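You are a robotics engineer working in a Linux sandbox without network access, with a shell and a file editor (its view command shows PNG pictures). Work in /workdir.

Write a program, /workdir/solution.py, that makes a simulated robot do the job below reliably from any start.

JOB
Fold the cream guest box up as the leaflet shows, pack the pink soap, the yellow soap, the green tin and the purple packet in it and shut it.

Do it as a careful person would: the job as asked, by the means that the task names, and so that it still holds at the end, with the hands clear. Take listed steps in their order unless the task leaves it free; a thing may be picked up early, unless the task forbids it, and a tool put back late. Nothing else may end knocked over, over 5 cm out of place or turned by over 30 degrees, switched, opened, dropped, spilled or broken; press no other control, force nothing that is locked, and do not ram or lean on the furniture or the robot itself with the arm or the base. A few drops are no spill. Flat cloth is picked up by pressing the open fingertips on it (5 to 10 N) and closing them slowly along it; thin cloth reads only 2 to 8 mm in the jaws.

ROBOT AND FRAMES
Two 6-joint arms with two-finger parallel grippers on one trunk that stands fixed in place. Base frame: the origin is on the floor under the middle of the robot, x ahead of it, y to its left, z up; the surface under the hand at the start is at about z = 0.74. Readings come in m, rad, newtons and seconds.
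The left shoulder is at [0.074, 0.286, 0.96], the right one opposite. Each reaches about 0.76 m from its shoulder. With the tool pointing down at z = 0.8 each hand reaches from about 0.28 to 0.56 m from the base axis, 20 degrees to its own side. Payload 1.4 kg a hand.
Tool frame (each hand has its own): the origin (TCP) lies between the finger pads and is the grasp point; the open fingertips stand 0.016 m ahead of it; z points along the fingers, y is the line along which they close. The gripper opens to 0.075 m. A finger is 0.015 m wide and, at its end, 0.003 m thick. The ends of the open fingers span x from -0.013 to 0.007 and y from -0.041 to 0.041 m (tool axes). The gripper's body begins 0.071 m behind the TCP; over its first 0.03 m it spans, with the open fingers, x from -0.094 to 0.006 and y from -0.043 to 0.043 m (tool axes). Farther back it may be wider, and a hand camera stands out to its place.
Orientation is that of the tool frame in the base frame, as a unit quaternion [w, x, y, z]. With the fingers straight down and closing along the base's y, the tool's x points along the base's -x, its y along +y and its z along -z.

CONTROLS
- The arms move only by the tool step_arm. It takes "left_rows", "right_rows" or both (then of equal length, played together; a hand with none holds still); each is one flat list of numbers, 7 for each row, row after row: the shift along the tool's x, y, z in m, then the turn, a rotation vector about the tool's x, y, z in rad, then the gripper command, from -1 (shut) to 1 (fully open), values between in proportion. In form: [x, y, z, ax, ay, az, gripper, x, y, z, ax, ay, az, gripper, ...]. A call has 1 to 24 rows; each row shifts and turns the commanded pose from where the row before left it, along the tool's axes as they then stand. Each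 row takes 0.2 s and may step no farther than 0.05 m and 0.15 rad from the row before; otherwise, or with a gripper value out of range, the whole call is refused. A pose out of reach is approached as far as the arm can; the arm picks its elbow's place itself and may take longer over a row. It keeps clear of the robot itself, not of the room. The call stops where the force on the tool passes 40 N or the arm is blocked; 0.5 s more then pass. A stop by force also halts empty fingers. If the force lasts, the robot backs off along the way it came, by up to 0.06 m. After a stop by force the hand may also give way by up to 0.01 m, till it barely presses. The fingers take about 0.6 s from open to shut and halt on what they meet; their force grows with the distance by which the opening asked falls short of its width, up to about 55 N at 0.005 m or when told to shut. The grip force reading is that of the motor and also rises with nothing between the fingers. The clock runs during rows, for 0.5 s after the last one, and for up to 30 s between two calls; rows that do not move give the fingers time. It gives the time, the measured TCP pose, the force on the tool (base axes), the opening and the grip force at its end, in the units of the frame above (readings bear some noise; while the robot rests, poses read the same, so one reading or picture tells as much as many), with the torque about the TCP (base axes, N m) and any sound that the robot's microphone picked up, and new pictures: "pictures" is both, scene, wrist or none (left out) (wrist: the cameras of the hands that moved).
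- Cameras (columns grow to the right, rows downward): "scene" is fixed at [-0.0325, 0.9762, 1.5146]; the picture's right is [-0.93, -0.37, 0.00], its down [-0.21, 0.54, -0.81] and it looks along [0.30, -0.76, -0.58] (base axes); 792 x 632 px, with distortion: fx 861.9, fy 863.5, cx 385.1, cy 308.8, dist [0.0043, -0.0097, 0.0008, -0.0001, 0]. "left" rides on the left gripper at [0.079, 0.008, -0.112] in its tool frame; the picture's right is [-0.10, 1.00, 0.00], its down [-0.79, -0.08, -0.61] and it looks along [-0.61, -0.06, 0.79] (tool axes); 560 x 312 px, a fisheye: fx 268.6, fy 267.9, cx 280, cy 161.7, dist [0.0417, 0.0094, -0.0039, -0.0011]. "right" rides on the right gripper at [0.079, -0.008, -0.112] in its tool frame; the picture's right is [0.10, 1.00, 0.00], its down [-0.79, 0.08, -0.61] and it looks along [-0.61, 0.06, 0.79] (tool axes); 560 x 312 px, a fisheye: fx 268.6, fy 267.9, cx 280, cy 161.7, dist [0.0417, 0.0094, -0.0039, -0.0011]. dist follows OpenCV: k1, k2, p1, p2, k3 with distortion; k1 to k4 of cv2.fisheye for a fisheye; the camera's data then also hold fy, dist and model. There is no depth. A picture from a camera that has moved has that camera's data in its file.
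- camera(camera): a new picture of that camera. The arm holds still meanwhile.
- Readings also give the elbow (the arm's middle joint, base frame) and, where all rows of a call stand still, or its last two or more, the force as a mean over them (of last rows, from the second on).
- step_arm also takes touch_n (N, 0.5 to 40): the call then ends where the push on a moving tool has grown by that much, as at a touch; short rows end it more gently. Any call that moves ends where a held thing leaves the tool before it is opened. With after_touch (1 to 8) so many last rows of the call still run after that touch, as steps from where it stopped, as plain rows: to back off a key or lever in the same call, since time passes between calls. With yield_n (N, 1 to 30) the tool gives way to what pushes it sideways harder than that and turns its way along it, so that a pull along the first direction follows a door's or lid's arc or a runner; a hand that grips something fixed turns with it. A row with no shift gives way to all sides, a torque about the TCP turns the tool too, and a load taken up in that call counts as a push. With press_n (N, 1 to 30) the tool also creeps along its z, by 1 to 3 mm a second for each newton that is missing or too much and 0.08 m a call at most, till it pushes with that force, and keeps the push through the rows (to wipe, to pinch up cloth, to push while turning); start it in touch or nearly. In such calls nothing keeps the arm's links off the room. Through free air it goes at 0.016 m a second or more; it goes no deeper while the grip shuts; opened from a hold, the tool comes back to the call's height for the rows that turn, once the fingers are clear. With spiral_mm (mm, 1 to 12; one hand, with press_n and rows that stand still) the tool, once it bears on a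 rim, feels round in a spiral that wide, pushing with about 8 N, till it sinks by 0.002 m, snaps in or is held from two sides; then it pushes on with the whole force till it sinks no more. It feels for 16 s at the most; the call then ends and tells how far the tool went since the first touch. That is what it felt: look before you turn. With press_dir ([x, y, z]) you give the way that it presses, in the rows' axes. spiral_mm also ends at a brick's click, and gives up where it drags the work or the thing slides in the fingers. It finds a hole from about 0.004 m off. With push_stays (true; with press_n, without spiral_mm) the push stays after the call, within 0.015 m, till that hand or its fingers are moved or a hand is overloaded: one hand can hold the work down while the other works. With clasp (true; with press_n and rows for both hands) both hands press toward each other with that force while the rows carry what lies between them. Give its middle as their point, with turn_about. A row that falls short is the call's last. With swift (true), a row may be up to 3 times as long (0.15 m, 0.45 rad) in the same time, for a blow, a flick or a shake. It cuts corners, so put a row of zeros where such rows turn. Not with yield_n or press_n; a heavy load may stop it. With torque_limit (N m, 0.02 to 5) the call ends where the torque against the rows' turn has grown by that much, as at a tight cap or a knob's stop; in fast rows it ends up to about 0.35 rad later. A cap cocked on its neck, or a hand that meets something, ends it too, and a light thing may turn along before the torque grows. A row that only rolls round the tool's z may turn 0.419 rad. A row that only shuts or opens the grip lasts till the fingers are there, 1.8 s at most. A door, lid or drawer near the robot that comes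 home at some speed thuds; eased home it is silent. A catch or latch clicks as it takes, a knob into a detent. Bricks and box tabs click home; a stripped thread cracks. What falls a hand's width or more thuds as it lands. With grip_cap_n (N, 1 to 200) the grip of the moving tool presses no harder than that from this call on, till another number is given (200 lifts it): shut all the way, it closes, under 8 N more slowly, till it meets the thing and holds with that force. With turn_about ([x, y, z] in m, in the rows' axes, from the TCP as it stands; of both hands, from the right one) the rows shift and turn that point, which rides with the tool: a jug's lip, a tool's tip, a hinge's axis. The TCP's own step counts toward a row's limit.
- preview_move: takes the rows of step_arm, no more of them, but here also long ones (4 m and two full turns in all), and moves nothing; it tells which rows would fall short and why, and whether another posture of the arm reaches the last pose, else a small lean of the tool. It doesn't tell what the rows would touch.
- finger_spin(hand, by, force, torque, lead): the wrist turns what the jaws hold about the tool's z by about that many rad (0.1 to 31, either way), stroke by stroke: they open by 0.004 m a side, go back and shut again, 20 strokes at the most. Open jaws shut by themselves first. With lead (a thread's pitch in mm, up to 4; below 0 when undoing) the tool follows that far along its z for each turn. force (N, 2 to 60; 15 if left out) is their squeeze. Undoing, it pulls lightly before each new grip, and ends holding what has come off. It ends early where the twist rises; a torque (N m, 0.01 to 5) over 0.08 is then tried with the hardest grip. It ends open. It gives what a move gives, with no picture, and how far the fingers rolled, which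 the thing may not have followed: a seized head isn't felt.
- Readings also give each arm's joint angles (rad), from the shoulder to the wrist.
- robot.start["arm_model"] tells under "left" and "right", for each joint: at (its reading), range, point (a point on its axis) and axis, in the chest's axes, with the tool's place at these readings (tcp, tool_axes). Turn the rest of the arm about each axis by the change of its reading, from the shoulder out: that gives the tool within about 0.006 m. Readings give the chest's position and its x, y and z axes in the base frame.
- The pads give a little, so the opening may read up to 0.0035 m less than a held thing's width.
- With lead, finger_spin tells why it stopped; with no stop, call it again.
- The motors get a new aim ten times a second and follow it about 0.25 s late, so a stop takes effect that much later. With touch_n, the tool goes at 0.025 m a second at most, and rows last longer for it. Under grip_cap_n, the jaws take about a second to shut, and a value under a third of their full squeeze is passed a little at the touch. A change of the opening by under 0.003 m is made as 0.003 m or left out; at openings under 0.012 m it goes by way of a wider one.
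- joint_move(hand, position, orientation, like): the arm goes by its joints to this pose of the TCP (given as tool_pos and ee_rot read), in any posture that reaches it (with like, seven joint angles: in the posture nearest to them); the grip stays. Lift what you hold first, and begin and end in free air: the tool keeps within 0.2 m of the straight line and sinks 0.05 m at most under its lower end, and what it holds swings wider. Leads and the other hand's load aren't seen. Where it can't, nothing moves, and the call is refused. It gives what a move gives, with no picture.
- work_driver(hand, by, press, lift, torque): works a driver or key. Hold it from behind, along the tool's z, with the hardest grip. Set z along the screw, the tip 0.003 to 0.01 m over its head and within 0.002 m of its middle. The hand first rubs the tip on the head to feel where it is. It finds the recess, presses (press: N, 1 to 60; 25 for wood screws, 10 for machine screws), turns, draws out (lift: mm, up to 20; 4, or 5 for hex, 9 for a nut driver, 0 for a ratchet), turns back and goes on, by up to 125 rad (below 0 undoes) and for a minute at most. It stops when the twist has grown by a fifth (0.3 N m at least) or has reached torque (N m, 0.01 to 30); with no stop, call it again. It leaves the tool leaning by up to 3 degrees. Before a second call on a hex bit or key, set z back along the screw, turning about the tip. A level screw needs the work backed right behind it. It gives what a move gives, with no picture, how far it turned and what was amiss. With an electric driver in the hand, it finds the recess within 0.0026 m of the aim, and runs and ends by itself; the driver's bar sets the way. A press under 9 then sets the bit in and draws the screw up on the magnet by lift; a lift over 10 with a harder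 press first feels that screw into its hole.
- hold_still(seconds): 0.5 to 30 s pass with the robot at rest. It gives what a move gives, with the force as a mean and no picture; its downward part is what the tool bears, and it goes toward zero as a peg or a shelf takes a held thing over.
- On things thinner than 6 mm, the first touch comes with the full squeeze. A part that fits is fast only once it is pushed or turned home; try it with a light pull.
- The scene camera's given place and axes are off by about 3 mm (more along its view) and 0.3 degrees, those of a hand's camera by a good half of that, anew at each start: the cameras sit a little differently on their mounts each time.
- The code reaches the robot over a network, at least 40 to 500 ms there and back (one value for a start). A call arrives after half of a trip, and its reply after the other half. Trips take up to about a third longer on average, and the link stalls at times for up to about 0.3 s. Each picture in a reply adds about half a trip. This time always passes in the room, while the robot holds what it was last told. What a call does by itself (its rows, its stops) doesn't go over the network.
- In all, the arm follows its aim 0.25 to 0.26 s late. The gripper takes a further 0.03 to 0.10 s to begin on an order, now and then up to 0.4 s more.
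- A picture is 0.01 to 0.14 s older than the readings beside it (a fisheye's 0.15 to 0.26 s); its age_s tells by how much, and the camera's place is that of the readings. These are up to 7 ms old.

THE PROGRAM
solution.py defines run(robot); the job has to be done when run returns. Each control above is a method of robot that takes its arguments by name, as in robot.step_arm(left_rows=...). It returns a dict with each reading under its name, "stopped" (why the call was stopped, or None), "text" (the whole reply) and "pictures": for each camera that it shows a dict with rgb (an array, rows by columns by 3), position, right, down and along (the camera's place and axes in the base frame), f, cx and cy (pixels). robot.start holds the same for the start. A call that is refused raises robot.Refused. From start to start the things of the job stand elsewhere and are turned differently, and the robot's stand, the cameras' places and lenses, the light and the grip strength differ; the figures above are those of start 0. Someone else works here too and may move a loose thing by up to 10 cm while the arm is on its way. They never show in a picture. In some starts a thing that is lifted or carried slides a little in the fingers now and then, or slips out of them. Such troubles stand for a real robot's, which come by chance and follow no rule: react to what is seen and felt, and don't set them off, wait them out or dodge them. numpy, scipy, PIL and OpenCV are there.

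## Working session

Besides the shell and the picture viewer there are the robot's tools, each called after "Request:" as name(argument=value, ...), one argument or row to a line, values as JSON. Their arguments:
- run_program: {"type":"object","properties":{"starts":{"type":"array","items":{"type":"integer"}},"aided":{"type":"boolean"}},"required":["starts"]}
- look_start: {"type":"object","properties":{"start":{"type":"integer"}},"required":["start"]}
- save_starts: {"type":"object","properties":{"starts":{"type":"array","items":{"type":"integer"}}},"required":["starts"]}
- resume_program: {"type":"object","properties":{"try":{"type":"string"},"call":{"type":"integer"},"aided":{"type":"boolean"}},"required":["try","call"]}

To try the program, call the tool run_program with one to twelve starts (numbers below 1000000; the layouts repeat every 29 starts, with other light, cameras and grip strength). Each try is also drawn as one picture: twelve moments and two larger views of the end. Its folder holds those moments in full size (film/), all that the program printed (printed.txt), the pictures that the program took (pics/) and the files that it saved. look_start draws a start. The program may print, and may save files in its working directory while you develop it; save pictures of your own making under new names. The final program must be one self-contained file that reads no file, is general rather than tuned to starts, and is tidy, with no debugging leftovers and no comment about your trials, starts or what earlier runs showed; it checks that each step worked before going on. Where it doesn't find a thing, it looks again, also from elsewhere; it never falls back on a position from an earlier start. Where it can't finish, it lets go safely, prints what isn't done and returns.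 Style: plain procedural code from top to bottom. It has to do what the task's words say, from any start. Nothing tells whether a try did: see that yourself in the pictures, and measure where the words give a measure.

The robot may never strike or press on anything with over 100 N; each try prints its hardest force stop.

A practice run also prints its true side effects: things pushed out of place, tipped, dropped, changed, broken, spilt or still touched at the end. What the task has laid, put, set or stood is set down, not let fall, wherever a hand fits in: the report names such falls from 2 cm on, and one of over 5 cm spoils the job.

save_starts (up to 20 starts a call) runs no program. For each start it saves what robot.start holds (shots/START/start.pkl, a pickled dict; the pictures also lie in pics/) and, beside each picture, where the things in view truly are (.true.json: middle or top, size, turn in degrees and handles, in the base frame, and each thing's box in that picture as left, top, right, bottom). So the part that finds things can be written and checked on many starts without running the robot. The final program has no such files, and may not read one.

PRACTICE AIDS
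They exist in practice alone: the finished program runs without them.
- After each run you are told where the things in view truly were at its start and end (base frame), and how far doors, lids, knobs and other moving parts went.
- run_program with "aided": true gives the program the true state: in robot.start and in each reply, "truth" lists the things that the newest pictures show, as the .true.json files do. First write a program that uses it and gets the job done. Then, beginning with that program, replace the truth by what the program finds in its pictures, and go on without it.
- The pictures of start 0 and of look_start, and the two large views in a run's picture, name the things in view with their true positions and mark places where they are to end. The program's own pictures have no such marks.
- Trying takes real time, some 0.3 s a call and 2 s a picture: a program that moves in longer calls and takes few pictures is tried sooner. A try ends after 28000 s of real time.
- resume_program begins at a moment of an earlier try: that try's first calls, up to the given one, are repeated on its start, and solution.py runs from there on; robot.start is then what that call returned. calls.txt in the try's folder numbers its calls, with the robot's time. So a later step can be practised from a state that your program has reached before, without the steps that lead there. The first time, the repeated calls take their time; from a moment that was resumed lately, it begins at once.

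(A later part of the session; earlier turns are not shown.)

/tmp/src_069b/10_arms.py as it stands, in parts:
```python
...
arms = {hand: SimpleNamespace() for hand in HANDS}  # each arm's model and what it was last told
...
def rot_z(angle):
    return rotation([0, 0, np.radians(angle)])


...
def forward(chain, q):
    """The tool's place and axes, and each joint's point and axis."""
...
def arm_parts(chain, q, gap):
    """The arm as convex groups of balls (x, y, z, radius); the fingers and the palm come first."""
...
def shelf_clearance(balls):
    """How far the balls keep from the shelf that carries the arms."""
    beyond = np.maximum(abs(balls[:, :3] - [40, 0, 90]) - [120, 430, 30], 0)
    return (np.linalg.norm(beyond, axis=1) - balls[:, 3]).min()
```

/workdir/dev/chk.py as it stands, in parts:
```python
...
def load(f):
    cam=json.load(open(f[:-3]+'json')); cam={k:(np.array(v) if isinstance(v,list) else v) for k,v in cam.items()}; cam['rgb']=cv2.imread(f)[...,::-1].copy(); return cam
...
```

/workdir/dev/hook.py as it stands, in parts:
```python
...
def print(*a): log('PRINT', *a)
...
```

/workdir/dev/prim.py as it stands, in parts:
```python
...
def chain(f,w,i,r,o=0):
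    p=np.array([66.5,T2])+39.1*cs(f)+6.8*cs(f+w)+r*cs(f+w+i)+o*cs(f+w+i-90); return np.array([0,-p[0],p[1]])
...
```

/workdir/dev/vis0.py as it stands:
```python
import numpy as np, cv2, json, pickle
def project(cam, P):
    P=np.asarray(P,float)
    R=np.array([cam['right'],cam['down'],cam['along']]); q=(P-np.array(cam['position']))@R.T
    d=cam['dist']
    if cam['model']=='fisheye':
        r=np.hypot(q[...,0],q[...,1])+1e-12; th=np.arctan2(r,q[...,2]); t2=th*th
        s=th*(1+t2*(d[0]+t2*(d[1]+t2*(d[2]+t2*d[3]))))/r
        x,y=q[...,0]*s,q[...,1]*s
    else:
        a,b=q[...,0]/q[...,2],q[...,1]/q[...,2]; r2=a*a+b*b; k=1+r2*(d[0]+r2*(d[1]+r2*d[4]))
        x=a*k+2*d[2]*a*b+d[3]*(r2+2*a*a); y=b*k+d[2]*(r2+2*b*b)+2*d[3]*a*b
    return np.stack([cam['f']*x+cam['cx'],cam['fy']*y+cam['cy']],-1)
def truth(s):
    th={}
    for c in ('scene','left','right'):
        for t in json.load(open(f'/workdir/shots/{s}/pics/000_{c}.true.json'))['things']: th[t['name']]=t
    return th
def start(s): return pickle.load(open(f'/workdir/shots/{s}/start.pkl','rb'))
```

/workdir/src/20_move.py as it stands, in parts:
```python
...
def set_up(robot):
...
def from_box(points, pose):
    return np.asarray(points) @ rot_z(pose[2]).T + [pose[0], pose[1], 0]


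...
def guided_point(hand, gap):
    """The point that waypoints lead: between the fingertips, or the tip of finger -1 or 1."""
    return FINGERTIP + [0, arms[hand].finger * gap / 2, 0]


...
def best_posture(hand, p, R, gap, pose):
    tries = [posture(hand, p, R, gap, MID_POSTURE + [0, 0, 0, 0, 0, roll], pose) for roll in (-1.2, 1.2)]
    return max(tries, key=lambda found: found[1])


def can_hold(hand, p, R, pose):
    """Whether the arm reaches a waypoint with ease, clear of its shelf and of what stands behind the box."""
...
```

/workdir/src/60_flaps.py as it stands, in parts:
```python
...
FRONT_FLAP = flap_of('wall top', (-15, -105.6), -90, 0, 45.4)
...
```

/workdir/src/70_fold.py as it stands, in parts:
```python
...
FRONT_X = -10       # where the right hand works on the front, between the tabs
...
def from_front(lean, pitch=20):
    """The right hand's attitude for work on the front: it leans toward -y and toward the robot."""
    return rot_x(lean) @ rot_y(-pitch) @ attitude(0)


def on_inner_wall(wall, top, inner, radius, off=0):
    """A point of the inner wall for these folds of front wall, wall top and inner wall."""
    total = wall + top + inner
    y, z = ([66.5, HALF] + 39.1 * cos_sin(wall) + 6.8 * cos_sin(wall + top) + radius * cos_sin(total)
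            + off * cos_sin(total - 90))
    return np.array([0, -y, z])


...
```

```bash
cd /workdir && cat src/80_pack.py; sed -n '/MARK pack_things/,$p' runs/076_start183/log.txt | cut -c1-200 | sed -n '/green/,$p' | head -70
```

```text
# ---------------------------------------------------------------------------------- packing

# A thing's tint has about this hue (degrees) and at least this depth. Each has its own spot in the box.
THINGS = {'pink soap': SimpleNamespace(hue=4, leeway=23, depth=0.13, size=(43, 43), spot=(-43, 29)),
          'yellow soap': SimpleNamespace(hue=86, leeway=13, depth=0.3, size=(43, 43), spot=(-25, -23)),
          'green tin': SimpleNamespace(hue=165, leeway=35, depth=0.16, size=(42, 42), spot=(15, 29)),
          'purple packet': SimpleNamespace(hue=-46, leeway=33, depth=0.13, size=(50, 34), spot=(44, -21))}
THING_TOP = 25
GRIP_HEIGHT = 10        # of the fingertips, which are then 5 above the foot of a thing on the tray
CARRY_HEIGHT = 49       # clear of the other things
CROSSING_HEIGHT = 62    # clear of the front wall
FINE_CELLS = np.array([[(x, y, THING_TOP) for y in range(-440, 360, 2)] for x in range(160, 700, 2)])


def tints(plan, seen):
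    """Each cell's colour as a complex number (red over green, yellow over blue); the grey table's is zero."""
    red, green, blue = np.moveaxis(np.log(plan + 12), -1, 0)
    tint = red - green + 1j * ((red + green) / 2 - blue)
    lit = np.r_[tint[seen & (plan.max(-1) < 240) & (plan.min(-1) > 50)], 0]
    grey = lit[np.argsort(lit.real + 2 * lit.imag)[len(lit) // 6]]       # card and wood are warmer
    for width in (0.12, 0.08, 0.06):
        grey = np.average(lit, weights=np.exp(-abs((lit - grey) / width) ** 4) + 1e-12)
    return (tint - grey * np.clip((255 - plan.min(-1)) / 70, 0, 1)) * seen


def likeness(tint, thing):
    """How surely (0 to 1) each cell has the colour of this thing."""
    off_hue = wrapped(np.degrees(np.angle(tint)) - thing.hue) / thing.leeway
    return np.float32(np.exp(-off_hue ** 4) * np.clip(2 * abs(tint) / thing.depth - 1, 0, 1))


def edge_directions(picture, floor):
    """The edges of a picture as complex numbers with twice their angle, and of size 1 where they are clear."""
    down, right = np.gradient(picture, axis=(0, 1))
    doubled = ((down + 1j * right) ** 2).sum(-1)
    return doubled / (cv2.dilate(abs(doubled), np.ones((3, 3))) + floor)


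def templates(size, yaw):
    """A thing seen from above: its colour along its rim, round a label, but not outside; and its outline."""
    x, y = np.einsum('ji,jkl->ikl', rot_z(yaw)[:2, :2], np.mgrid[-42:43:2, -42:43:2])
    if size[0] == size[1]:
        outside = np.hypot(x, y) - size[0] / 2
    else:
        outside = np.maximum(abs(x) - size[0] / 2, abs(y) - size[1] / 2)
    rim, line, around = (np.clip(width - abs(outside - place) / 2, 0, 1)
                         for place, width in ((-3.5, 2), (-0.5, 1), (6, 2.5)))
    return rim / rim.sum() - around / around.sum(), line / line.sum() * edge_directions(outside[..., None], 1e-6)


def find_in_view(view, name):
    """Where a thing lies in the robot's frame and how it is turned, or None."""
    pixels = project(view, FINE_CELLS).astype(np.float32)
    plan = np.float32(cv2.remap(cv2.GaussianBlur(view['rgb'], (0, 0), 0.7), pixels, None, cv2.INTER_LINEAR))
    seen = ~view['hidden'][pixel_index(view, pixels)]
    tint, edges, size = tints(plan, seen), edge_directions(plan, 150) * seen, THINGS[name].size
    colours = {other: likeness(tint, thing) for other, thing in THINGS.items()}
    or_glare = np.maximum(colours[name], np.clip((plan.min(-1) - 200) / 50, 0, 0.8))
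    yaws, scores = range(0, 1 if size[0] == size[1] else 180, 5), []
    for yaw in yaws:
        face, outline = templates(size, yaw)
        shape = cv2.filter2D(edges.real, -1, outline.real) + cv2.filter2D(edges.imag, -1, outline.imag)
        in_glare = cv2.filter2D(or_glare, -1, face) * np.clip(4 * shape - 1, 0, 1)
        scores.append(shape + np.maximum(cv2.filter2D(colours[name], -1, face), in_glare))
    own_share = cv2.blur(1.3 * colours[name] - 0.3 * sum(colours.values()), (31, 31))
    scores = np.array(scores) * np.clip(own_share / 0.02, 0, 1)        # in glare only the sides have colour
    turn, *cell = np.unravel_index(scores.argmax(), scores.shape)
    if scores.max() < 0.6:
        return None
    near = np.linalg.norm(FINE_CELLS - FINE_CELLS[tuple(cell)], axis=-1) < 12
    weights = np.maximum(scores[turn][near] - 0.8 * scores.max(), 0)
    return weights @ FINE_CELLS[near] / weights.sum(), yaws[turn]


def view_from_above(place):
    """A picture from the right hand, with its camera about over a place in the robot's frame."""
    away = (place - arms['right'].chain['points'][0]) * [1, 1, 0]
    bearing = np.degrees(np.arctan2(away[1], away[0]))
    for beyond in sorted(range(-200, 90, 15), key=abs):
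        p = place * [1, 1, 0] + beyond * unit(away) + [0, 0, 125]
        if can_hold('right', p, attitude(bearing), np.zeros(3)):
            travel_over('right', p, attitude(bearing))
            break
    return take_view('right')


def find_thing(name):
    """Look for a thing where it was last seen, then all over the table, and measure it from above."""
    def views():
        if name in room.things:
            yield view_from_above(room.things[name])
        yield take_view('scene')
        for x, y in ((270, -220), (420, -170), box.pose[:2], (540, -280), (540, -50), (260, -60), (400, 200)):
            yield view_from_above(np.array([x, y, 0]))

    for view in views():
        found = find_in_view(view, name)
        if found and not (view['fisheye'] and unit(view['p'] - found[0])[2] > 0.92):
            found = find_in_view(view_from_above(found[0]), name)
        if found:
            room.things[name] = found[0]
            return found
    raise RuntimeError(f'the {name} was not found')


def in_box(place):
    x, y, _ = into_box(place, box.pose)
    return abs(x) < 80 and abs(y) < 58


def packing_attitude(heading):
    """The right hand reaches into the box only if it leans, so it picks things up with the same lean."""
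    return attitude(heading, 25, heading + 180)


def choose_grip(name, place, yaw):
    """The heading with which to take a thing, and the thing's width between the fingers."""
    length, width = THINGS[name].size
    turns = range(0, 360, 10 if length == width else 90)
    grips = [(wrapped(yaw + turn), length if turn % 180 else width) for turn in turns]
    wanted = box.pose[2] + (90 if in_box(place) else 60)
    for heading, across in sorted(grips, key=lambda grip: abs(wrapped(grip[0] - wanted))):
        R = packing_attitude(heading)
        if all(can_hold('right', np.r_[place[:2], z], R, np.zeros(3)) for z in (GRIP_HEIGHT, 70)):
            return heading, across
    raise RuntimeError(f'the {name} is out of reach')


def check_held(name):
    if not 16 < read_gap('right') < 58:
        raise InterruptedError(f'the {name} is not between the fingers')


def pick_up(name, place, yaw):
    heading, width = choose_grip(name, place, yaw)
    travel_over('right', np.r_[place[:2], 65], packing_attitude(heading), width + (12 if in_box(place) else 22))
    again = find_in_view(take_view('right'), name)
    if again and np.linalg.norm(again[0] - place) > 16:
        raise InterruptedError(f'the {name} has been moved')
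    x, y, _ = into_box(place, box.pose)
    move('right', to((x, y, THING_TOP + 10)), WAIT, speed=15)
    catch_up('right', 2)
    move('right', to(np.r_[aimed_tip('right')[0][:2], GRIP_HEIGHT]), WAIT, speed=5, touch_n=14)
    arms['right'].squeeze = True
    move('right', to(gap=width), *[WAIT] * 6, grip_cap_n=7)
    check_held(name)


def set_down(name, height):
    move('right', to(np.r_[aimed_tip('right')[0][:2], height]), WAIT, WAIT, speed=7)
    check_held(name)
    arms['right'].squeeze = False
    move('right', to(gap=read_gap('right') + 10), WAIT, WAIT, WAIT, grip_cap_n=200)
    p, R = aimed_tip('right')
    move('right', to(p + [0, 0, 38] - 20 * R[:, 2]), speed=12)


def carry(x, y, R):
    """Take the held thing to a place; it is kept low, and lifted only to cross the front wall."""
    def outside(place):
        return place[1] < -115

    start = aimed_tip('right')[0][:2]
    move('right', to(np.r_[start, CARRY_HEIGHT if outside(start) else CROSSING_HEIGHT]), speed=15)
    way = [to((x, -120, CARRY_HEIGHT), R), to((x, -110, CROSSING_HEIGHT))] if outside(start) else []
    move('right', *way, to((x, y, CROSSING_HEIGHT), R), to((x, y, CARRY_HEIGHT + 4)), WAIT, speed=22, turn=6)


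def box_is_in_place():
    try:
        look('right')
    except RuntimeError:
        return False
    return off_place() < 40


def put_in_box(name):
    """Set the held thing down on its spot in the box; if the box is gone, put it back."""
    x, y = THINGS[name].spot
    picked_at, gap = arms['right'].q, arms['right'].gap
    carry(x, y, packing_attitude(90))
    check_held(name)
    if not box_is_in_place():
        p, R = tip_at('right', picked_at, gap)
        carry(*p[:2], R)
        set_down(name, p[2] - 2)
        raise InterruptedError('the box has been moved')
    move('right', to((x, y, CARRY_HEIGHT + 4), packing_attitude(90)), to((x, y, 36)), WAIT, speed=12)
    catch_up('right', 1.5)
    check_held(name)
    room.things[name] = from_box((x, y, THING_TOP), box.pose)
    set_down(name, CARD + 4)


def pack(name, place, yaw):
    pick_up(name, place, yaw)
    put_in_box(name)


def stand_by():
    """The left hand waits behind the lid."""
    rise('left', 150)
    travel_over('left', room.work_place + [0, 280, 200], attitude(-75, 25, 105))


def draw_box_nearer(folding_place):
    """The right hand, which still pins the base, pulls the box to where it reaches all of the inside."""
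    x, y, _ = folding_place
    room.work_place = np.array([np.clip(room.near_edge + 92, min(x, 370), x), y - 70, 0])
    stand_by()
    if arms['right'].pinning:
        drag('right', room.work_place)
    look_from('right', (0, -20, 90), packing_attitude(90))


def pack_thing(name):
    for _ in range(6):
        if off_place() > 30:
            bring_to_work_place(20)
            stand_by()
        if carefully('right', pack, name, *find_thing(name)) and in_box(find_thing(name)[0]):
            return
    if not in_box(find_thing(name)[0]):
        raise RuntimeError(f'the {name} could not be packed')
1151 PRINT pack was stopped: the green tin is not between the fingers
1154 . let_go r:13.3,7.1,95.6 F-1,-2,-1 g14.0/0  
1157 FIND16 gree None 
1157 FIND17 gree None 
1160 FIND18 gree None 
1163 FIND19 gree None 
1166 FIND20 gree None 
1169 FIND21 gree None 
1173 FIND22 gree None 
1176 FIND23 gree 101,-360 e0,2,26 yaw0(78) tilt87
1179 FIND24 gree None 
1182 FIND25 gree None 
1182 PRINT pack_thing is begun again: the green tin was not found
1191 FIND26 gree None 
1191 FIND27 gree None 
1194 FIND28 gree None 
1197 FIND29 gree None 
1200 FIND30 gree None 
1203 FIND31 gree None 
1206 FIND32 gree None 
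1209 FIND33 gree 99,-358 e2,-0,26 yaw0(78) tilt87
1212 FIND34 gree None 
1216 FIND35 gree None 
1216 PRINT pack_thing is begun again: the green tin was not found
1223 FIND36 gree None 
1223 FIND37 gree None 
1226 FIND38 gree None 
1228 FIND39 gree None 
1231 FIND40 gree None 
1235 FIND41 gree None 
1238 FIND42 gree None 
1241 FIND43 gree None 
1243 FIND44 gree None 
1243 PRINT not done: packing it, shutting it (the green tin was not found)
1248 END cpu 166 
```

```bash
cd /workdir && export OMP_NUM_THREADS=1 OPENBLAS_NUM_THREADS=1 && awk '$1>=1120 && $1<=1156' runs/076_start183/log.txt | cut -c1-200; cat dev/sg.py; python3 dev/sg.py 076_start183:19,21,23,24
```

```text
1120 FIND9 yell -25,-19 e1,3,14 yaw0(105) tilt0
1122 FIND10 yell -25,-19 e1,2,14 yaw0(105) tilt0
1122 FIND11 gree None 
1125 FIND12 gree None 
1128 FIND13 gree 94,-360 e-2,2,15 yaw0(78) tilt0
1130 FIND14 gree 94,-360 e-1,3,15 yaw0(78) tilt0
1133 FIND15 gree 93,-361 e-0,4,15 yaw0(78) tilt0
1135 . pick_up r:93.3,-359.8,35.2 F1,-1,1 g64.1/0  
1137 . pick_up r:92.6,-359.5,10.1 F0,1,0 g64.1/0  
1140 . pick_up r:91.8,-359.3,8.2 F1,0,0 g41.8/8  
1140    !! s ['stopped in row 3 (right hand): the held thing left the tool']
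1146 . carry r:96.5,-359.8,53.3 F0,-0,0 g0.0/1  
1151 . carry r:15.3,27.7,51.8 F0,0,0 g0.0/1  
1151 PRINT pack was stopped: the green tin is not between the fingers
1154 . let_go r:13.3,7.1,95.6 F-1,-2,-1 g14.0/0  
exec(open('/workdir/dev/load.py').read())
ims=[]
for a in sys.argv[1:]:
    r,ns=a.split(':')
    for n in ns.split(','):
        v,name,res,t=pickle.load(open(f'/workdir/runs/{r}/find{int(n):02d}.pkl','rb'))
        ims+=[cv2.resize(v['rgb'][...,::-1],(560,312))]
sheet(ims,3,540)
```

View /workdir/v/a.jpg

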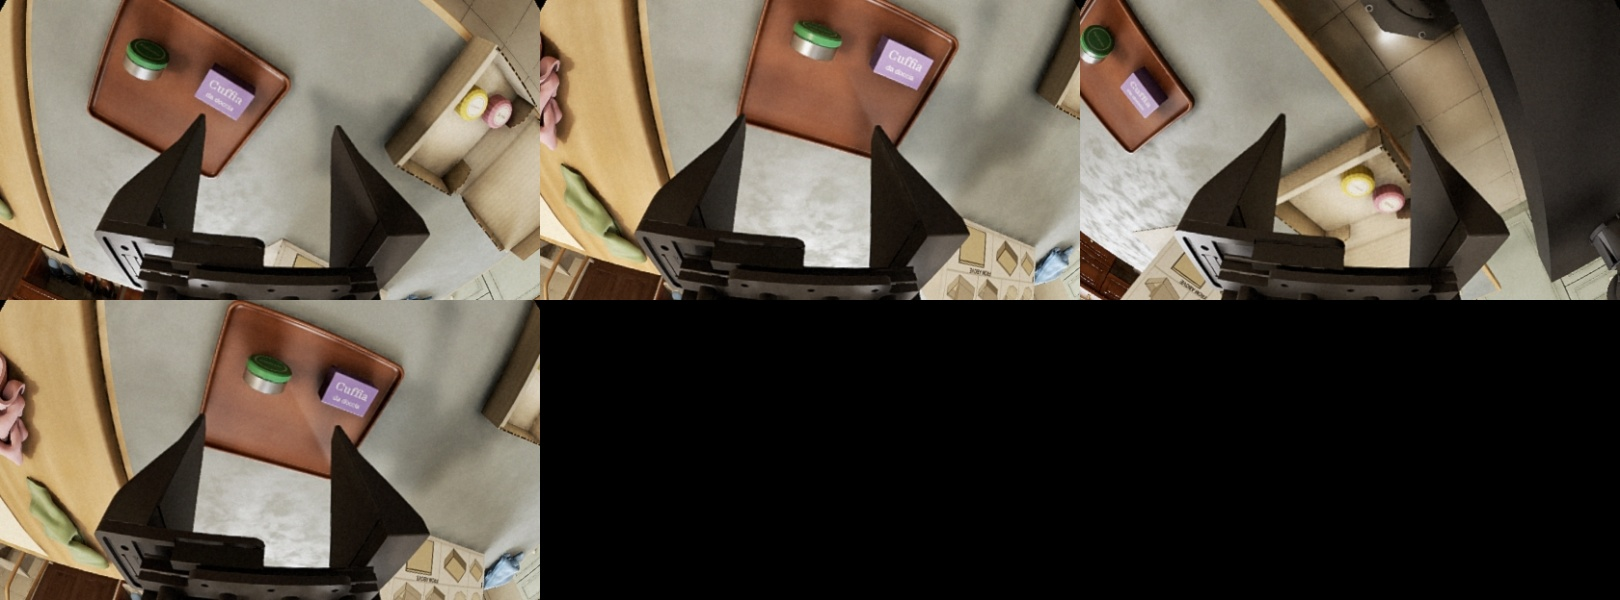

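```bash
cd /workdir && ls runs | sed 's/_start.*//' | uniq | tr '\n' ' ' | tail -c 200; echo; n=0; for f in runs/0[5-9]*_start*/log.txt; do grep -q "FIND.* purp" $f && n=$((n+1)); done; echo "runs with packing: $n"; for f in runs/0[5-9]*_start*/log.txt; do awk -v f=$(echo $f | cut -d/ -f2) '/!! s .*held thing left/{last=$1" "$7; getline x; nx=x} /pack was stopped.*not between/{w=1; print f, $1, $7, "slip@" last, substr(nx,1,50)} w&&/FIND.*tilt/{print "    ", $0; w=0}' $f; done | cut -c1-150
```

```text
024 025 026 027 028 029 030 031 032 033 034 035 036 037 038 039 040 041 042 043 044 045 046 047 048 049 050 051 052 053 054 055 056 057 058 059 060 061 062 063 064 065 067 068 069 070 071 072 075 076 
runs with packing: 49
069_start116 1017 purple slip@583 3 587 . lock_fron r:-15.3,-64.5,4.6 F-0,0,3 g14.5/2 
     1024 FIND22 purp -0,-307 e2,4,16 yaw65(-113) tilt0
069_start128 1148 green slip@631 3 635 . lock_fron r:-13.7,-57.6,2.9 F-1,-0,2 g24.1/6
     1154 FIND14 gree 61,-345 e1,1,15 yaw0(33) tilt0
069_start131 1253 green slip@1242 3 1248 . carry r:128.5,-319.6,51.2 F1,0,-0 g0.0/24  
     1259 FIND16 gree 108,-306 e1,3,15 yaw0(87) tilt0
069_start136 1024 pink slip@1016 5 1024 . carry r:-41.8,29.1,51.5 F-0,-1,-0 g0.0/0  
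     1030 FIND5 pink 34,-261 e4,2,20 yaw0(-47) tilt37
072_start173 1020 pink slip@1013 6 1020 . carry r:-42.9,27.3,51.7 F-3,-5,0 g0.0/20  
     1025 FIND4 pink -65,-139 e1,2,20 yaw0(-68) tilt15
072_start173 1038 pink slip@1013 6 1020 . carry r:-42.9,27.3,51.7 F-3,-5,0 g0.0/20  
     1044 FIND7 pink -83,-169 e3,2,16 yaw0(-92) tilt0
075_start171 1012 yellow slip@1005 13 1012 . carry r:-25.6,-23.6,53.2 F-0,0,-1 g0.0/0 bo
     1018 FIND11 yell -10,-160 e4,9,11 yaw0(62) tilt0
075_start177 1075 pink slip@1068 5 1075 . carry r:-43.3,28.0,53.2 F-1,0,2 g0.1/0 box1
     1082 FIND5 pink -23,-234 e2,5,16 yaw0(-5) tilt0
076_start183 1151 green slip@1140 3 1146 . carry r:96.5,-359.8,53.3 F0,-0,0 g0.0/1  
     1176 FIND23 gree 101,-360 e0,2,26 yaw0(78) tilt87
```

```bash
cd /workdir && grep -E "PLAN|SURVEY" runs/076_start193/log.txt; awk '$1>=515 && $1<=600' runs/076_start193/log.txt | cut -c1-200; sed -n '/^def choose_work_place/,/^def [a-z_]*(.*):$/p' src/65_place.py; for f in runs/0[67]*_start*/log.txt; do s=$(echo $f | sed 's/.*start//; s/\/.*//'); w=$(grep -h PLAN $f | head -1 | sed 's/.*work //'); [ -n "$w" ] && [ "$w" != "370,145,0" ] && echo "L$((s%29)) $w"; done | sort | uniq -c
```

```text
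52 SURVEY 288 700
52 PLAN 503,171,-4 -> 435,190,-4 left side -90 work 380,195,0
72 PLAN 453,184,-3 -> 453,184,-3 left side 90 work 380,195,0
515 LOOK22 386,197,1 e0.2,-0.6,-0.0 728/0.76/11  lfe=88(88)
515 MARK fold_front call 293
520 . unpin r:67.2,-135.8,7.7 F1,-1,5 g13.3/0  
523 . unpin r:67.9,-140.1,17.7 F-1,-1,1 g16.1/0  
531 LOOK23 386,196,1 e0.8,-0.7,-0.0 694/0.73/52  WT=1(-0)
536 . pinch_up l:-16.8,-94.5,8.7 F2,-1,-1 g60.1/0  
539 . pinch_up l:-15.2,-100.1,3.7 F-2,1,28 g49.9/0  
541 . pinch_up l:-15.7,-99.8,3.3 F0,-3,26 g49.1/16  
544 . pinch_up l:-16.2,-99.7,3.6 F-1,-4,24 g46.3/2  WT=30 IW=14
545 . pinch_up l:-16.0,-101.1,3.9 F-2,-0,26 g48.1/10  WT=16 IW=4
547 . pinch_up l:-17.5,-98.3,29.8 F3,-2,0 g58.2/0  WT=11 IW=1
550 LOOK24 387,198,1 e-0.4,-0.8,-0.1 702/0.75/59  WT=9(11)
556 . pin l:-25.8,25.7,10.8 F-2,-2,1 g0.0/36  
558 . pin l:-25.3,27.0,1.9 F0,-1,24 g0.0/36  
560 LOOK25 386,198,1 e0.1,-0.4,-0.1 725/0.74/66  FW=-0(0) WT=10 IW=2(1)
569 . scoop r:-1.3,-156.5,9.6 F-1,-2,1 g25.5/0  
570 . feel_tabl r:-0.1,-152.0,3.2 F0,-0,1 g25.5/0  
572 . feel_tabl r:-0.1,-152.0,2.8 F-1,-3,3 g25.5/0  
572 . feel_tabl r:-0.2,-152.1,2.7 F-2,-3,3 g25.5/0  
574 . feel_tabl r:-0.2,-152.1,2.6 F-1,-3,5 g25.5/0  
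575 . scoop r:-0.3,-152.4,5.7 F-0,-0,-1 g25.5/0  
576 . scoop r:-0.9,-145.5,3.3 F-1,-1,1 g25.5/0  
578 . scoop r:-0.9,-145.5,3.3 F-1,-1,1 g25.5/0  
580 . scoop r:-0.8,-134.0,26.7 F-0,-3,0 g3.4/10  FW=7 WT=25 IW=11
582 . raise_fro r:-1.0,-117.3,40.9 F-4,-7,3 g2.6/7  FW=13 WT=48 IW=13
582 PRINT raise_front was stopped: out of reach
584 . let_go r:-17.1,-129.8,84.9 F1,1,-0 g16.6/0  FW=0 WT=21 IW=0
587 LOOK26 387,199,1 e-0.5,-1.3,0.8 715/0.73/62  FW=1(0) WT=18 IW=2(0)
596 . scoop r:0.3,-154.3,12.6 F-2,-2,0 g26.0/0  
598 . feel_tabl r:-0.2,-145.7,3.1 F-1,-1,2 g26.0/0  
599 . feel_tabl r:-0.0,-145.3,2.8 F-2,-1,2 g26.0/0  
600 . feel_tabl r:0.8,-144.5,2.8 F-2,-4,4 g26.0/0  
def choose_work_place():
    def cost(pose):
        overhang = max(0, room.near_edge + 88 - pose[0])
        return np.linalg.norm(pose - EASIEST_PLACE) + 5 * (overhang + crowding(pose, 28))

    room.work_place = min((EASIEST_PLACE + [x, y, 0] for x in range(-20, 46, 5) for y in range(0, 51, 5)), key=cost)


def choose_first_side():
      1 L11 375,145,0
      1 L11 375,150,0
      1 L11 375,155,0
      1 L11 395,145,0
      1 L16 380,145,0
      1 L17 330,195,0
      1 L17 350,150,0
      1 L17 350,160,0
      1 L17 350,195,0
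      1 L19 375,195,0
      2 L19 380,195,0
      1 L19 385,190,0
      4 L2 375,145,0
      1 L22 375,145,0
      2 L22 385,145,0
      1 L24 370,170,0
      4 L25 380,145,0
      1 L28 370,180,0
      1 L28 370,190,0
      1 L3 375,145,0
      1 L3 385,145,0
      2 L4 375,145,0
      1 L4 380,150,0
      1 L5 375,145,0
      1 L5 380,145,0
      2 L8 370,175,0
      1 L8 370,180,0
      1 L9 375,145,0
      1 L9 380,145,0
      1 L9 385,145,0
```

```bash
cd /workdir && sed -n '/^FRONT_VIEW/,/^def on_lid/p' src/70_fold.py
```

```text
FRONT_VIEW = (-45, -126, 125), attitude(43, 30, 223)
LOCKED_FRONT = {'front wall': 89.0, 'wall top': 88.0, 'inner wall': 91.0}
FRONT_STATES = [LOCKED_FRONT] + [{'front wall': float(wall), 'wall top': min(0.9 * rest, 26 + 0.2 * rest),
                                  'inner wall': max(0.1 * rest, 0.8 * rest - 26)}
                                 for wall in range(0, 58, 3) for rest in range(wall // 3, 70 + wall, 4)]


def from_front(lean, pitch=20):
    """The right hand's attitude for work on the front: it leans toward -y and toward the robot."""
    return rot_x(lean) @ rot_y(-pitch) @ attitude(0)


def on_inner_wall(wall, top, inner, radius, off=0):
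    """A point of the inner wall for these folds of front wall, wall top and inner wall."""
    total = wall + top + inner
    y, z = ([66.5, HALF] + 39.1 * cos_sin(wall) + 6.8 * cos_sin(wall + top) + radius * cos_sin(total)
            + off * cos_sin(total - 90))
    return np.array([0, -y, z])


def lift_front_edge():
    for _ in range(6):
        look_at_flap(FRONT_FLAP, -4, 50)
        if box.folds['wall top'] + box.folds['inner wall'] > 8:
            return
        carefully('left', pinch_up, FRONT_FLAP)
        box.folds['inner wall'] = 3.0
    raise RuntimeError('the front edge did not come up')


def raise_front():
    """Grip the inner wall, crease the wall top, and draw the front wall up behind it."""
    def rolled(total, force):
        return to(on_inner_wall(5, total - 19, 14, radius), from_front(90 - total), push=(0, force, 0))

    def drawn(wall, total, force):
        return to(on_inner_wall(wall, (total - wall) / 2, (total - wall) / 2, radius), from_front(90 - total),
                  push=np.r_[0, force * cos_sin(wall)[::-1]])

    flap = flap_of('inner wall', (0, -105.6), -90, 0, FRONT_FLAP.length)
    radius = scoop('right', flap, box.folds['wall top'] + box.folds['inner wall'], 40, from_front(40)) - 6.8
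    arms['right'].squeeze = True
    move('right', rolled(52, 4), rolled(74, 4), WAIT)
    move('right', rolled(103, 1), WAIT)
    move('right', drawn(5, 100, 0), drawn(17, 96, 6), drawn(30, 94, 6), drawn(50, 92, 5), drawn(70, 90, 4),
         drawn(84, 88, 4), WAIT)
    move('right', drawn(65, 90, 2), drawn(42, 90, 0))
    arms['right'].squeeze = False
    move('right', to(gap=20), WAIT, WAIT, to(on_inner_wall(42, 24, 24, 55)))


def push_front_by_inner_wall(wall, top, inner):
    """Push the front wall upright with the back of the inner finger, so that the inner wall tips over the ears."""
    def pushing(folds, force, off=HALF):
        return to(on_inner_wall(*folds, 32, off) + [FRONT_X, 0, 0], push=np.r_[0, force * cos_sin(sum(folds))[::-1]])

    arms['right'].finger = -FRONT_FLAP.outer_finger
    travel('right', on_inner_wall(wall, top, inner, 55, 12) + [FRONT_X, 0, 0], from_front(32), 42)
    move('right', pushing((wall, top, inner), 0, off=12))
    move('right', pushing((wall, top, inner), 0), pushing((65, 52, 10), 1), pushing((77, 66, 13), 2.5),
         to((FRONT_X, -33, 44), from_front(30), 44, (0, -0.5, -5.5)), WAIT, speed=10)


def push_front_by_its_face(wall):
    """Where the inner wall is creased already, the outer finger pushes the front up and the inner one it down."""
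    def pushing(fold, force, off=HALF):
        y, z = [66.5, HALF] + 24 * cos_sin(fold) + off * cos_sin(fold - 90)
        return to((FRONT_X, -y, z), push=(0, force, 0))

    arms['right'].finger = FRONT_FLAP.outer_finger
    before = pushing(wall, 0, off=12)
    travel('right', before['p'] - 80 * from_front(42)[:, 2], from_front(42), 72)
    move('right', before, pushing(wall, 0), pushing(70, 2), pushing(84, 4), WAIT, speed=12)
    move('right', to(gap=56), to(gap=40), to((FRONT_X, -68, 24), from_front(20), 38), WAIT,
         to((FRONT_X, -68, 21), from_front(0), 32, (0, 2.5, -3)), to((FRONT_X, -68, 12), gap=29), WAIT, speed=5, turn=5)


def press_inner_wall_down():
    """Bear on the inner wall ever harder, till its crease gives and the finger drops to the base."""
    for height in range(37, -20, -7):
        goal = measured_tip('right')[2] - 5
        if goal < 14:
            return
        inside = np.sqrt(max(0, 32 ** 2 - (43 - goal) ** 2))
        try:
            move('right', to((FRONT_X, inside - 61, height), from_front(np.clip(1.3 * (goal - 22), 0, 30)),
                             inside + 12, (0, -2 - (43 - goal) / 12, -7)))
        except InterruptedError:
            break
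    if measured_tip('right')[2] > 24:
        raise InterruptedError('the inner wall did not go down')


def astride(gap, height, force=0):
    """The right fingers on both sides of the front wall, the outer one against it."""
    return to((FRONT_X, max(gap, 9) / 2 - 68, height), from_front(0.35 * max(0, gap - 12)), gap, (0, 0, -force))


def slide_tabs_in():
    """Grip the double wall lightly and slide down it, so that the inner pad takes the inner wall along."""
    move('right', astride(14, 18), WAIT, speed=5)
    arms['right'].squeeze = True
    move('right', astride(9, 18), *[WAIT] * 7, grip_cap_n=11)
    move('right', astride(9, 12, 8), WAIT, speed=3)
    move('right', astride(9, 8, 12), WAIT, WAIT, speed=3)
    arms['right'].squeeze = False
    move('right', to(gap=14, push=(0, 0, -8)), WAIT, WAIT, to(push=NO_PUSH), grip_cap_n=200)


def press_wall_top():
    travel('right', (FRONT_X, -62, 60), from_front(0), 0)
    move('right', WAIT, to((FRONT_X, -62, 43)), to(push=(0, 1, -18)), WAIT, WAIT, speed=5)
    move('right', to(push=NO_PUSH), to((FRONT_X, -63, 85)), speed=20)


def lock_front():
    """Fold the inner wall down inside, close the fingers on the double wall and get its tabs into the slots."""
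    wall, top, inner = (box.folds[name] for name in LOCKED_FRONT)
    if top + inner > 75:
        push_front_by_its_face(wall)
    else:
        push_front_by_inner_wall(wall, top, inner)
        press_inner_wall_down()
    arms['right'].finger = 0
    for gap, height in ((32, 14), (25, 12), (19, 11), (14, 10)):
        move('right', astride(gap, height, 5), WAIT, WAIT)
        if read_gap('right') > gap + 7:
            raise InterruptedError('the double wall did not close')
    for _ in range(2):
        if not job.clicks:
            slide_tabs_in()
    move('right', to(gap=24, push=NO_PUSH), WAIT, WAIT)
    move('right', to((FRONT_X, -63, 62)), speed=20)
    press_wall_top()


def fold_front():
    free_hands()
    bring_to_work_place(22)
    if box.folds['wall top'] + box.folds['inner wall'] <= 8:
        watch_box()
        lift_front_edge()
        job.clicks = 0
    pin('left', (-24, 24, CARD), attitude(0, 27, 90), 24)
    for _ in range(8):
        look_from('right', *FRONT_VIEW, FRONT_STATES)
        check_pin()
        wall = box.folds['front wall']
        carefully('right', raise_front if wall < 15 else lock_front if wall < 78 else press_wall_top)
        if job.clicks:
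            box.folds.update(LOCKED_FRONT)
            box.folds.update({f'{side} {part}': 89.0 for side in SIDE.values() for part in ('side', 'front ear')})
            unpin('left')
            look_from('left', (0, 130, 90), attitude(45))
            return
    raise RuntimeError('the tabs of the front wall did not lock')


# ---------------------------------------------------------------------------------- the lid

def on_lid(wall, total, radius, off=0, x=0):
```

```bash
cd /workdir && export OMP_NUM_THREADS=1 OPENBLAS_NUM_THREADS=1 && cat dev/load.py; sed -n '/^def inverse/,/^def [a-z_]*(.*):$/p' src/10_arms.py; cat > dev/rf.py <<'E'
exec(open('/workdir/dev/load.py').read())
from vis0 import start
set_up(SimpleNamespace(start=start(1005)))
arms['right'].finger=FRONT_FLAP.outer_finger
radius=30
def rolled(total): return on_inner_wall(5, total - 19, 14, radius), from_front(90 - total)
def drawn(wall,total): return on_inner_wall(wall, (total - wall) / 2, (total - wall) / 2, radius), from_front(90 - total)
W=[rolled(74),rolled(103),drawn(30,94),drawn(84,88),((FRONT_X,-62,60),from_front(0)),((FRONT_X,-62,10),from_front(0))]
for pose in [(370,145,0),(385,145,0),(370,175,0),(370,195,0),(380,195,0),(387,198,1),(380,195,-8),(380,195,-15),(380,195,8),(360,195,0),(380,185,0)]:
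    out=[]
    for p,R in W:
        q,m=best_posture('right',np.array(p,float),R,3,np.array(pose,float)); lim=arms['right'].chain['limits']
        e=np.linalg.norm(forward(arms['right'].chain,q)[0]+rot_z(pose[2])@R@guided_point('right',3)-from_box(p,pose))
        out.append(f"{m:5.2f}j{np.minimum(q-lim[:,0],lim[:,1]-q).argmin()+1}e{e:.0f}")
    print(pose,*out)
print(np.degrees(lim).round())
E
python3 dev/rf.py; grep -l "work 3[78][05],19[05]" runs/0[67]*/log.txt
```

```text
import sys,glob,pickle,json,time,os
sys.path.insert(0,'/workdir/dev')
from vis0 import start,truth
for _f in sorted(glob.glob('/workdir/src/*.py')): exec(compile(open(_f).read(),_f,'exec'))
np.set_printoptions(precision=1,suppress=True,linewidth=200)
def draw(view,pose=None,folds=None,z=2,crop=True,mask=True):
    im=view['rgb'][...,::-1].copy()
    if mask: cv2.drawContours(im,cv2.findContours(view['hidden'].astype(np.uint8),cv2.RETR_LIST,cv2.CHAIN_APPROX_SIMPLE)[0],-1,(255,0,255),1)
    im=cv2.resize(im,None,fx=z,fy=z,interpolation=cv2.INTER_CUBIC)
    if pose is not None:
        P,T,ch=edges_in_sight(view,pose,folds); u=project(view,P); f,n,c=nearest_edges(view,P,T,2); ok=(c>.2)&(np.linalg.norm(f-u,axis=1)<1)
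        for p,o in zip(u,ok): cv2.circle(im,tuple(((p+.5)*z*4-2).astype(int)),4,(0,200,0) if o else (0,0,255),-1,cv2.LINE_AA,2)
        if crop and not view['fisheye']:
            c=(u.min(0)+u.max(0))/2*z; im=cv2.resize(cv2.getRectSubPix(im,(448*z,250*z),tuple(map(float,c))),(560*z,312*z))
    return im
def sheet(ims,cols,w,name='/workdir/v/a.jpg'):
    h=int(w*ims[0].shape[0]/ims[0].shape[1]); ims=[cv2.resize(i,(w,h),interpolation=cv2.INTER_AREA) for i in ims]; ims+=[0*ims[0]]*(-len(ims)%cols)
    cv2.imwrite(name,np.vstack([np.hstack(ims[i:i+cols]) for i in range(0,len(ims),cols)]))
class Still:
    def __init__(s,st): s.start=st; s.r=st
    def camera(s,camera): return s.r
def inverse(chain, p, R, q):
    """Joint angles near q for a tool pose, and their least distance from a limit (-9: out of reach)."""
    for _ in range(60):
        p_now, R_now, points, axes = forward(chain, q)
        error = np.r_[p - p_now, 200 * rotation_vector(R @ R_now.T)]
        if np.linalg.norm(error) < 0.02:
            break
        J = np.vstack([np.cross(axes, p_now - points).T, 200 * axes.T])
        step = np.linalg.solve(J.T @ J + 10 * np.eye(6), J.T @ error)
        q = q + step * min(1, 0.4 / np.abs(step).max())
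        q[2] = max(q[2], -0.1)
    margin = np.min([q - chain['limits'][:, 0], chain['limits'][:, 1] - q])
    return q, margin if np.linalg.norm(error) < 1 else -9


def row_of_balls(start, end, radius, count):
(370, 145, 0)  1.20j3e0  0.52j4e0  0.73j4e0  0.73j4e0  0.71j4e0  0.86j4e0
(385, 145, 0)  1.26j3e0  0.49j4e0  0.70j4e0  0.71j4e0  0.69j4e0  0.83j4e0
(370, 175, 0)  1.21j6e0  0.37j4e0  0.63j4e0  0.63j4e0  0.60j4e0  0.74j4e0
(370, 195, 0)  1.18j6e0  0.20j4e0  0.54j4e0  0.55j4e0  0.50j4e0  0.65j4e0
(380, 195, 0)  1.18j4e0  0.10j4e1  0.52j4e0  0.52j4e0  0.47j4e0  0.63j4e0
(387, 198, 1)  1.16j4e0 -9.00j3e14  0.49j4e0  0.49j4e0  0.44j4e0  0.59j4e0
(380, 195, -8)  1.03j6e0 -9.00j4e4  0.46j4e0  0.47j4e0  0.40j4e0  0.56j4e0
(380, 195, -15)  0.87j6e0 -9.00j4e21  0.40j4e0  0.42j4e0  0.32j4e0  0.48j4e0
(380, 195, 8)  1.14j4e0  0.22j4e0  0.56j4e0  0.55j4e0  0.53j4e0  0.68j4e0
(360, 195, 0)  1.17j6e0  0.25j4e0  0.56j4e0  0.57j4e0  0.53j4e0  0.67j4e0
(380, 185, 0)  1.20j4e0  0.25j4e0  0.57j4e0  0.57j4e0  0.53j4e0  0.68j4e0
[[-148.  173.]
 [ -88.  118.]
 [   2.  175.]
 [ -88.   88.]
 [   2.  178.]
 [-118.  118.]]
runs/062_start48/log.txt
runs/064_start77/log.txt
runs/069_start135/log.txt
runs/072_start173/log.txt
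runs/076_start193/log.txt
```

```bash
cd /workdir && export OMP_NUM_THREADS=1 OPENBLAS_NUM_THREADS=1 && cat > dev/rf.py <<'E'
exec(open('/workdir/dev/load.py').read())
set_up(SimpleNamespace(start=start(1005)))
arms['right'].finger=FRONT_FLAP.outer_finger
radius=34
for pose in [(350,195,0),(370,195,0),(380,195,0),(387,198,1),(395,205,-3),(400,212,0)]:
  for pitch in (20,27,34):
    def rolled(total): return on_inner_wall(5, total - 19, 14, radius), from_front(90 - total,pitch)
    def drawn(wall,total): return on_inner_wall(wall, (total - wall) / 2, (total - wall) / 2, radius), from_front(90 - total,pitch)
    W=[((0,-152,2),from_front(40,pitch)),rolled(74),rolled(98),rolled(103),drawn(84,88)]
    out=[]
    for p,R in W:
        q,m=best_posture('right',np.array(p,float),R,3,np.array(pose,float))
        parts=np.vstack(arm_parts(arms['right'].chain,q,30)[:-1])
        out.append(f"{m:5.2f} s{shelf_clearance(parts):.0f} z{(parts[:,2]-parts[:,3]).min():.0f} {int(can_hold('right',np.array(p,float),R,np.array(pose,float)))}|")
    print(pose,pitch,*out)
E
python3 dev/rf.py
```

```text
(350, 195, 0) 20  0.83 s53 z-8 1|  1.15 s55 z39 1|  0.48 s56 z42 1|  0.27 s55 z40 1|  0.58 s73 z80 1|
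(350, 195, 0) 27  0.74 s42 z-9 1|  1.12 s42 z38 1|  0.63 s42 z42 1|  0.45 s42 z40 1|  0.72 s55 z80 1|
(350, 195, 0) 34  0.68 s33 z-9 1|  1.10 s33 z38 1|  0.77 s33 z41 1|  0.60 s33 z39 1|  0.85 s39 z79 1|
(370, 195, 0) 20  0.91 s73 z-8 1|  1.18 s74 z39 1|  0.44 s75 z42 1|  0.17 s75 z40 0|  0.53 s90 z80 1|
(370, 195, 0) 27  0.81 s62 z-9 1|  1.16 s62 z38 1|  0.61 s62 z42 1|  0.41 s62 z40 1|  0.69 s72 z80 1|
(370, 195, 0) 34  0.74 s53 z-9 1|  1.14 s53 z38 1|  0.76 s53 z41 1|  0.59 s53 z39 1|  0.84 s57 z79 1|
(380, 195, 0) 20  0.94 s83 z-8 1|  1.17 s84 z39 1|  0.41 s85 z42 1| -9.00 s83 z40 0|  0.51 s98 z80 1|
(380, 195, 0) 27  0.85 s72 z-9 1|  1.17 s72 z38 1|  0.60 s72 z42 1|  0.39 s72 z40 1|  0.68 s81 z80 1|
(380, 195, 0) 34  0.77 s63 z-9 1|  1.16 s63 z38 1|  0.76 s63 z41 1|  0.58 s63 z39 1|  0.83 s67 z79 1|
(387, 198, 1) 20  1.00 s93 z-8 1|  1.15 s93 z39 1|  0.37 s93 z42 1| -9.00 s88 z39 0|  0.47 s105 z80 1|
(387, 198, 1) 27  0.90 s82 z-9 1|  1.20 s81 z38 1|  0.58 s81 z42 1|  0.36 s80 z40 1|  0.66 s89 z80 1|
(387, 198, 1) 34  0.82 s74 z-9 1|  1.18 s72 z38 1|  0.76 s71 z41 1|  0.58 s71 z39 1|  0.83 s75 z79 1|
(395, 205, -3) 20  0.98 s87 z-8 1|  1.13 s92 z39 1|  0.22 s95 z42 0| -9.00 s81 z36 0|  0.37 s108 z80 0|
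(395, 205, -3) 27  0.89 s76 z-9 1|  1.12 s80 z38 1|  0.47 s82 z42 1| -9.00 s81 z39 0|  0.57 s92 z80 1|
(395, 205, -3) 34  0.82 s68 z-9 1|  1.10 s71 z38 1|  0.64 s73 z41 1|  0.42 s74 z39 1|  0.73 s78 z79 1|
(400, 212, 0) 20  1.07 s103 z-8 1|  1.10 s104 z39 1| -9.00 s97 z39 0| -9.00 s86 z36 0|  0.23 s115 z80 0|
(400, 212, 0) 27  0.97 s92 z-9 1|  1.18 s92 z38 1|  0.45 s92 z42 1| -9.00 s83 z34 0|  0.55 s100 z80 1|
(400, 212, 0) 34  0.87 s83 z-9 1|  1.17 s83 z38 1|  0.66 s83 z41 1|  0.43 s83 z39 1|  0.74 s86 z79 1|
```

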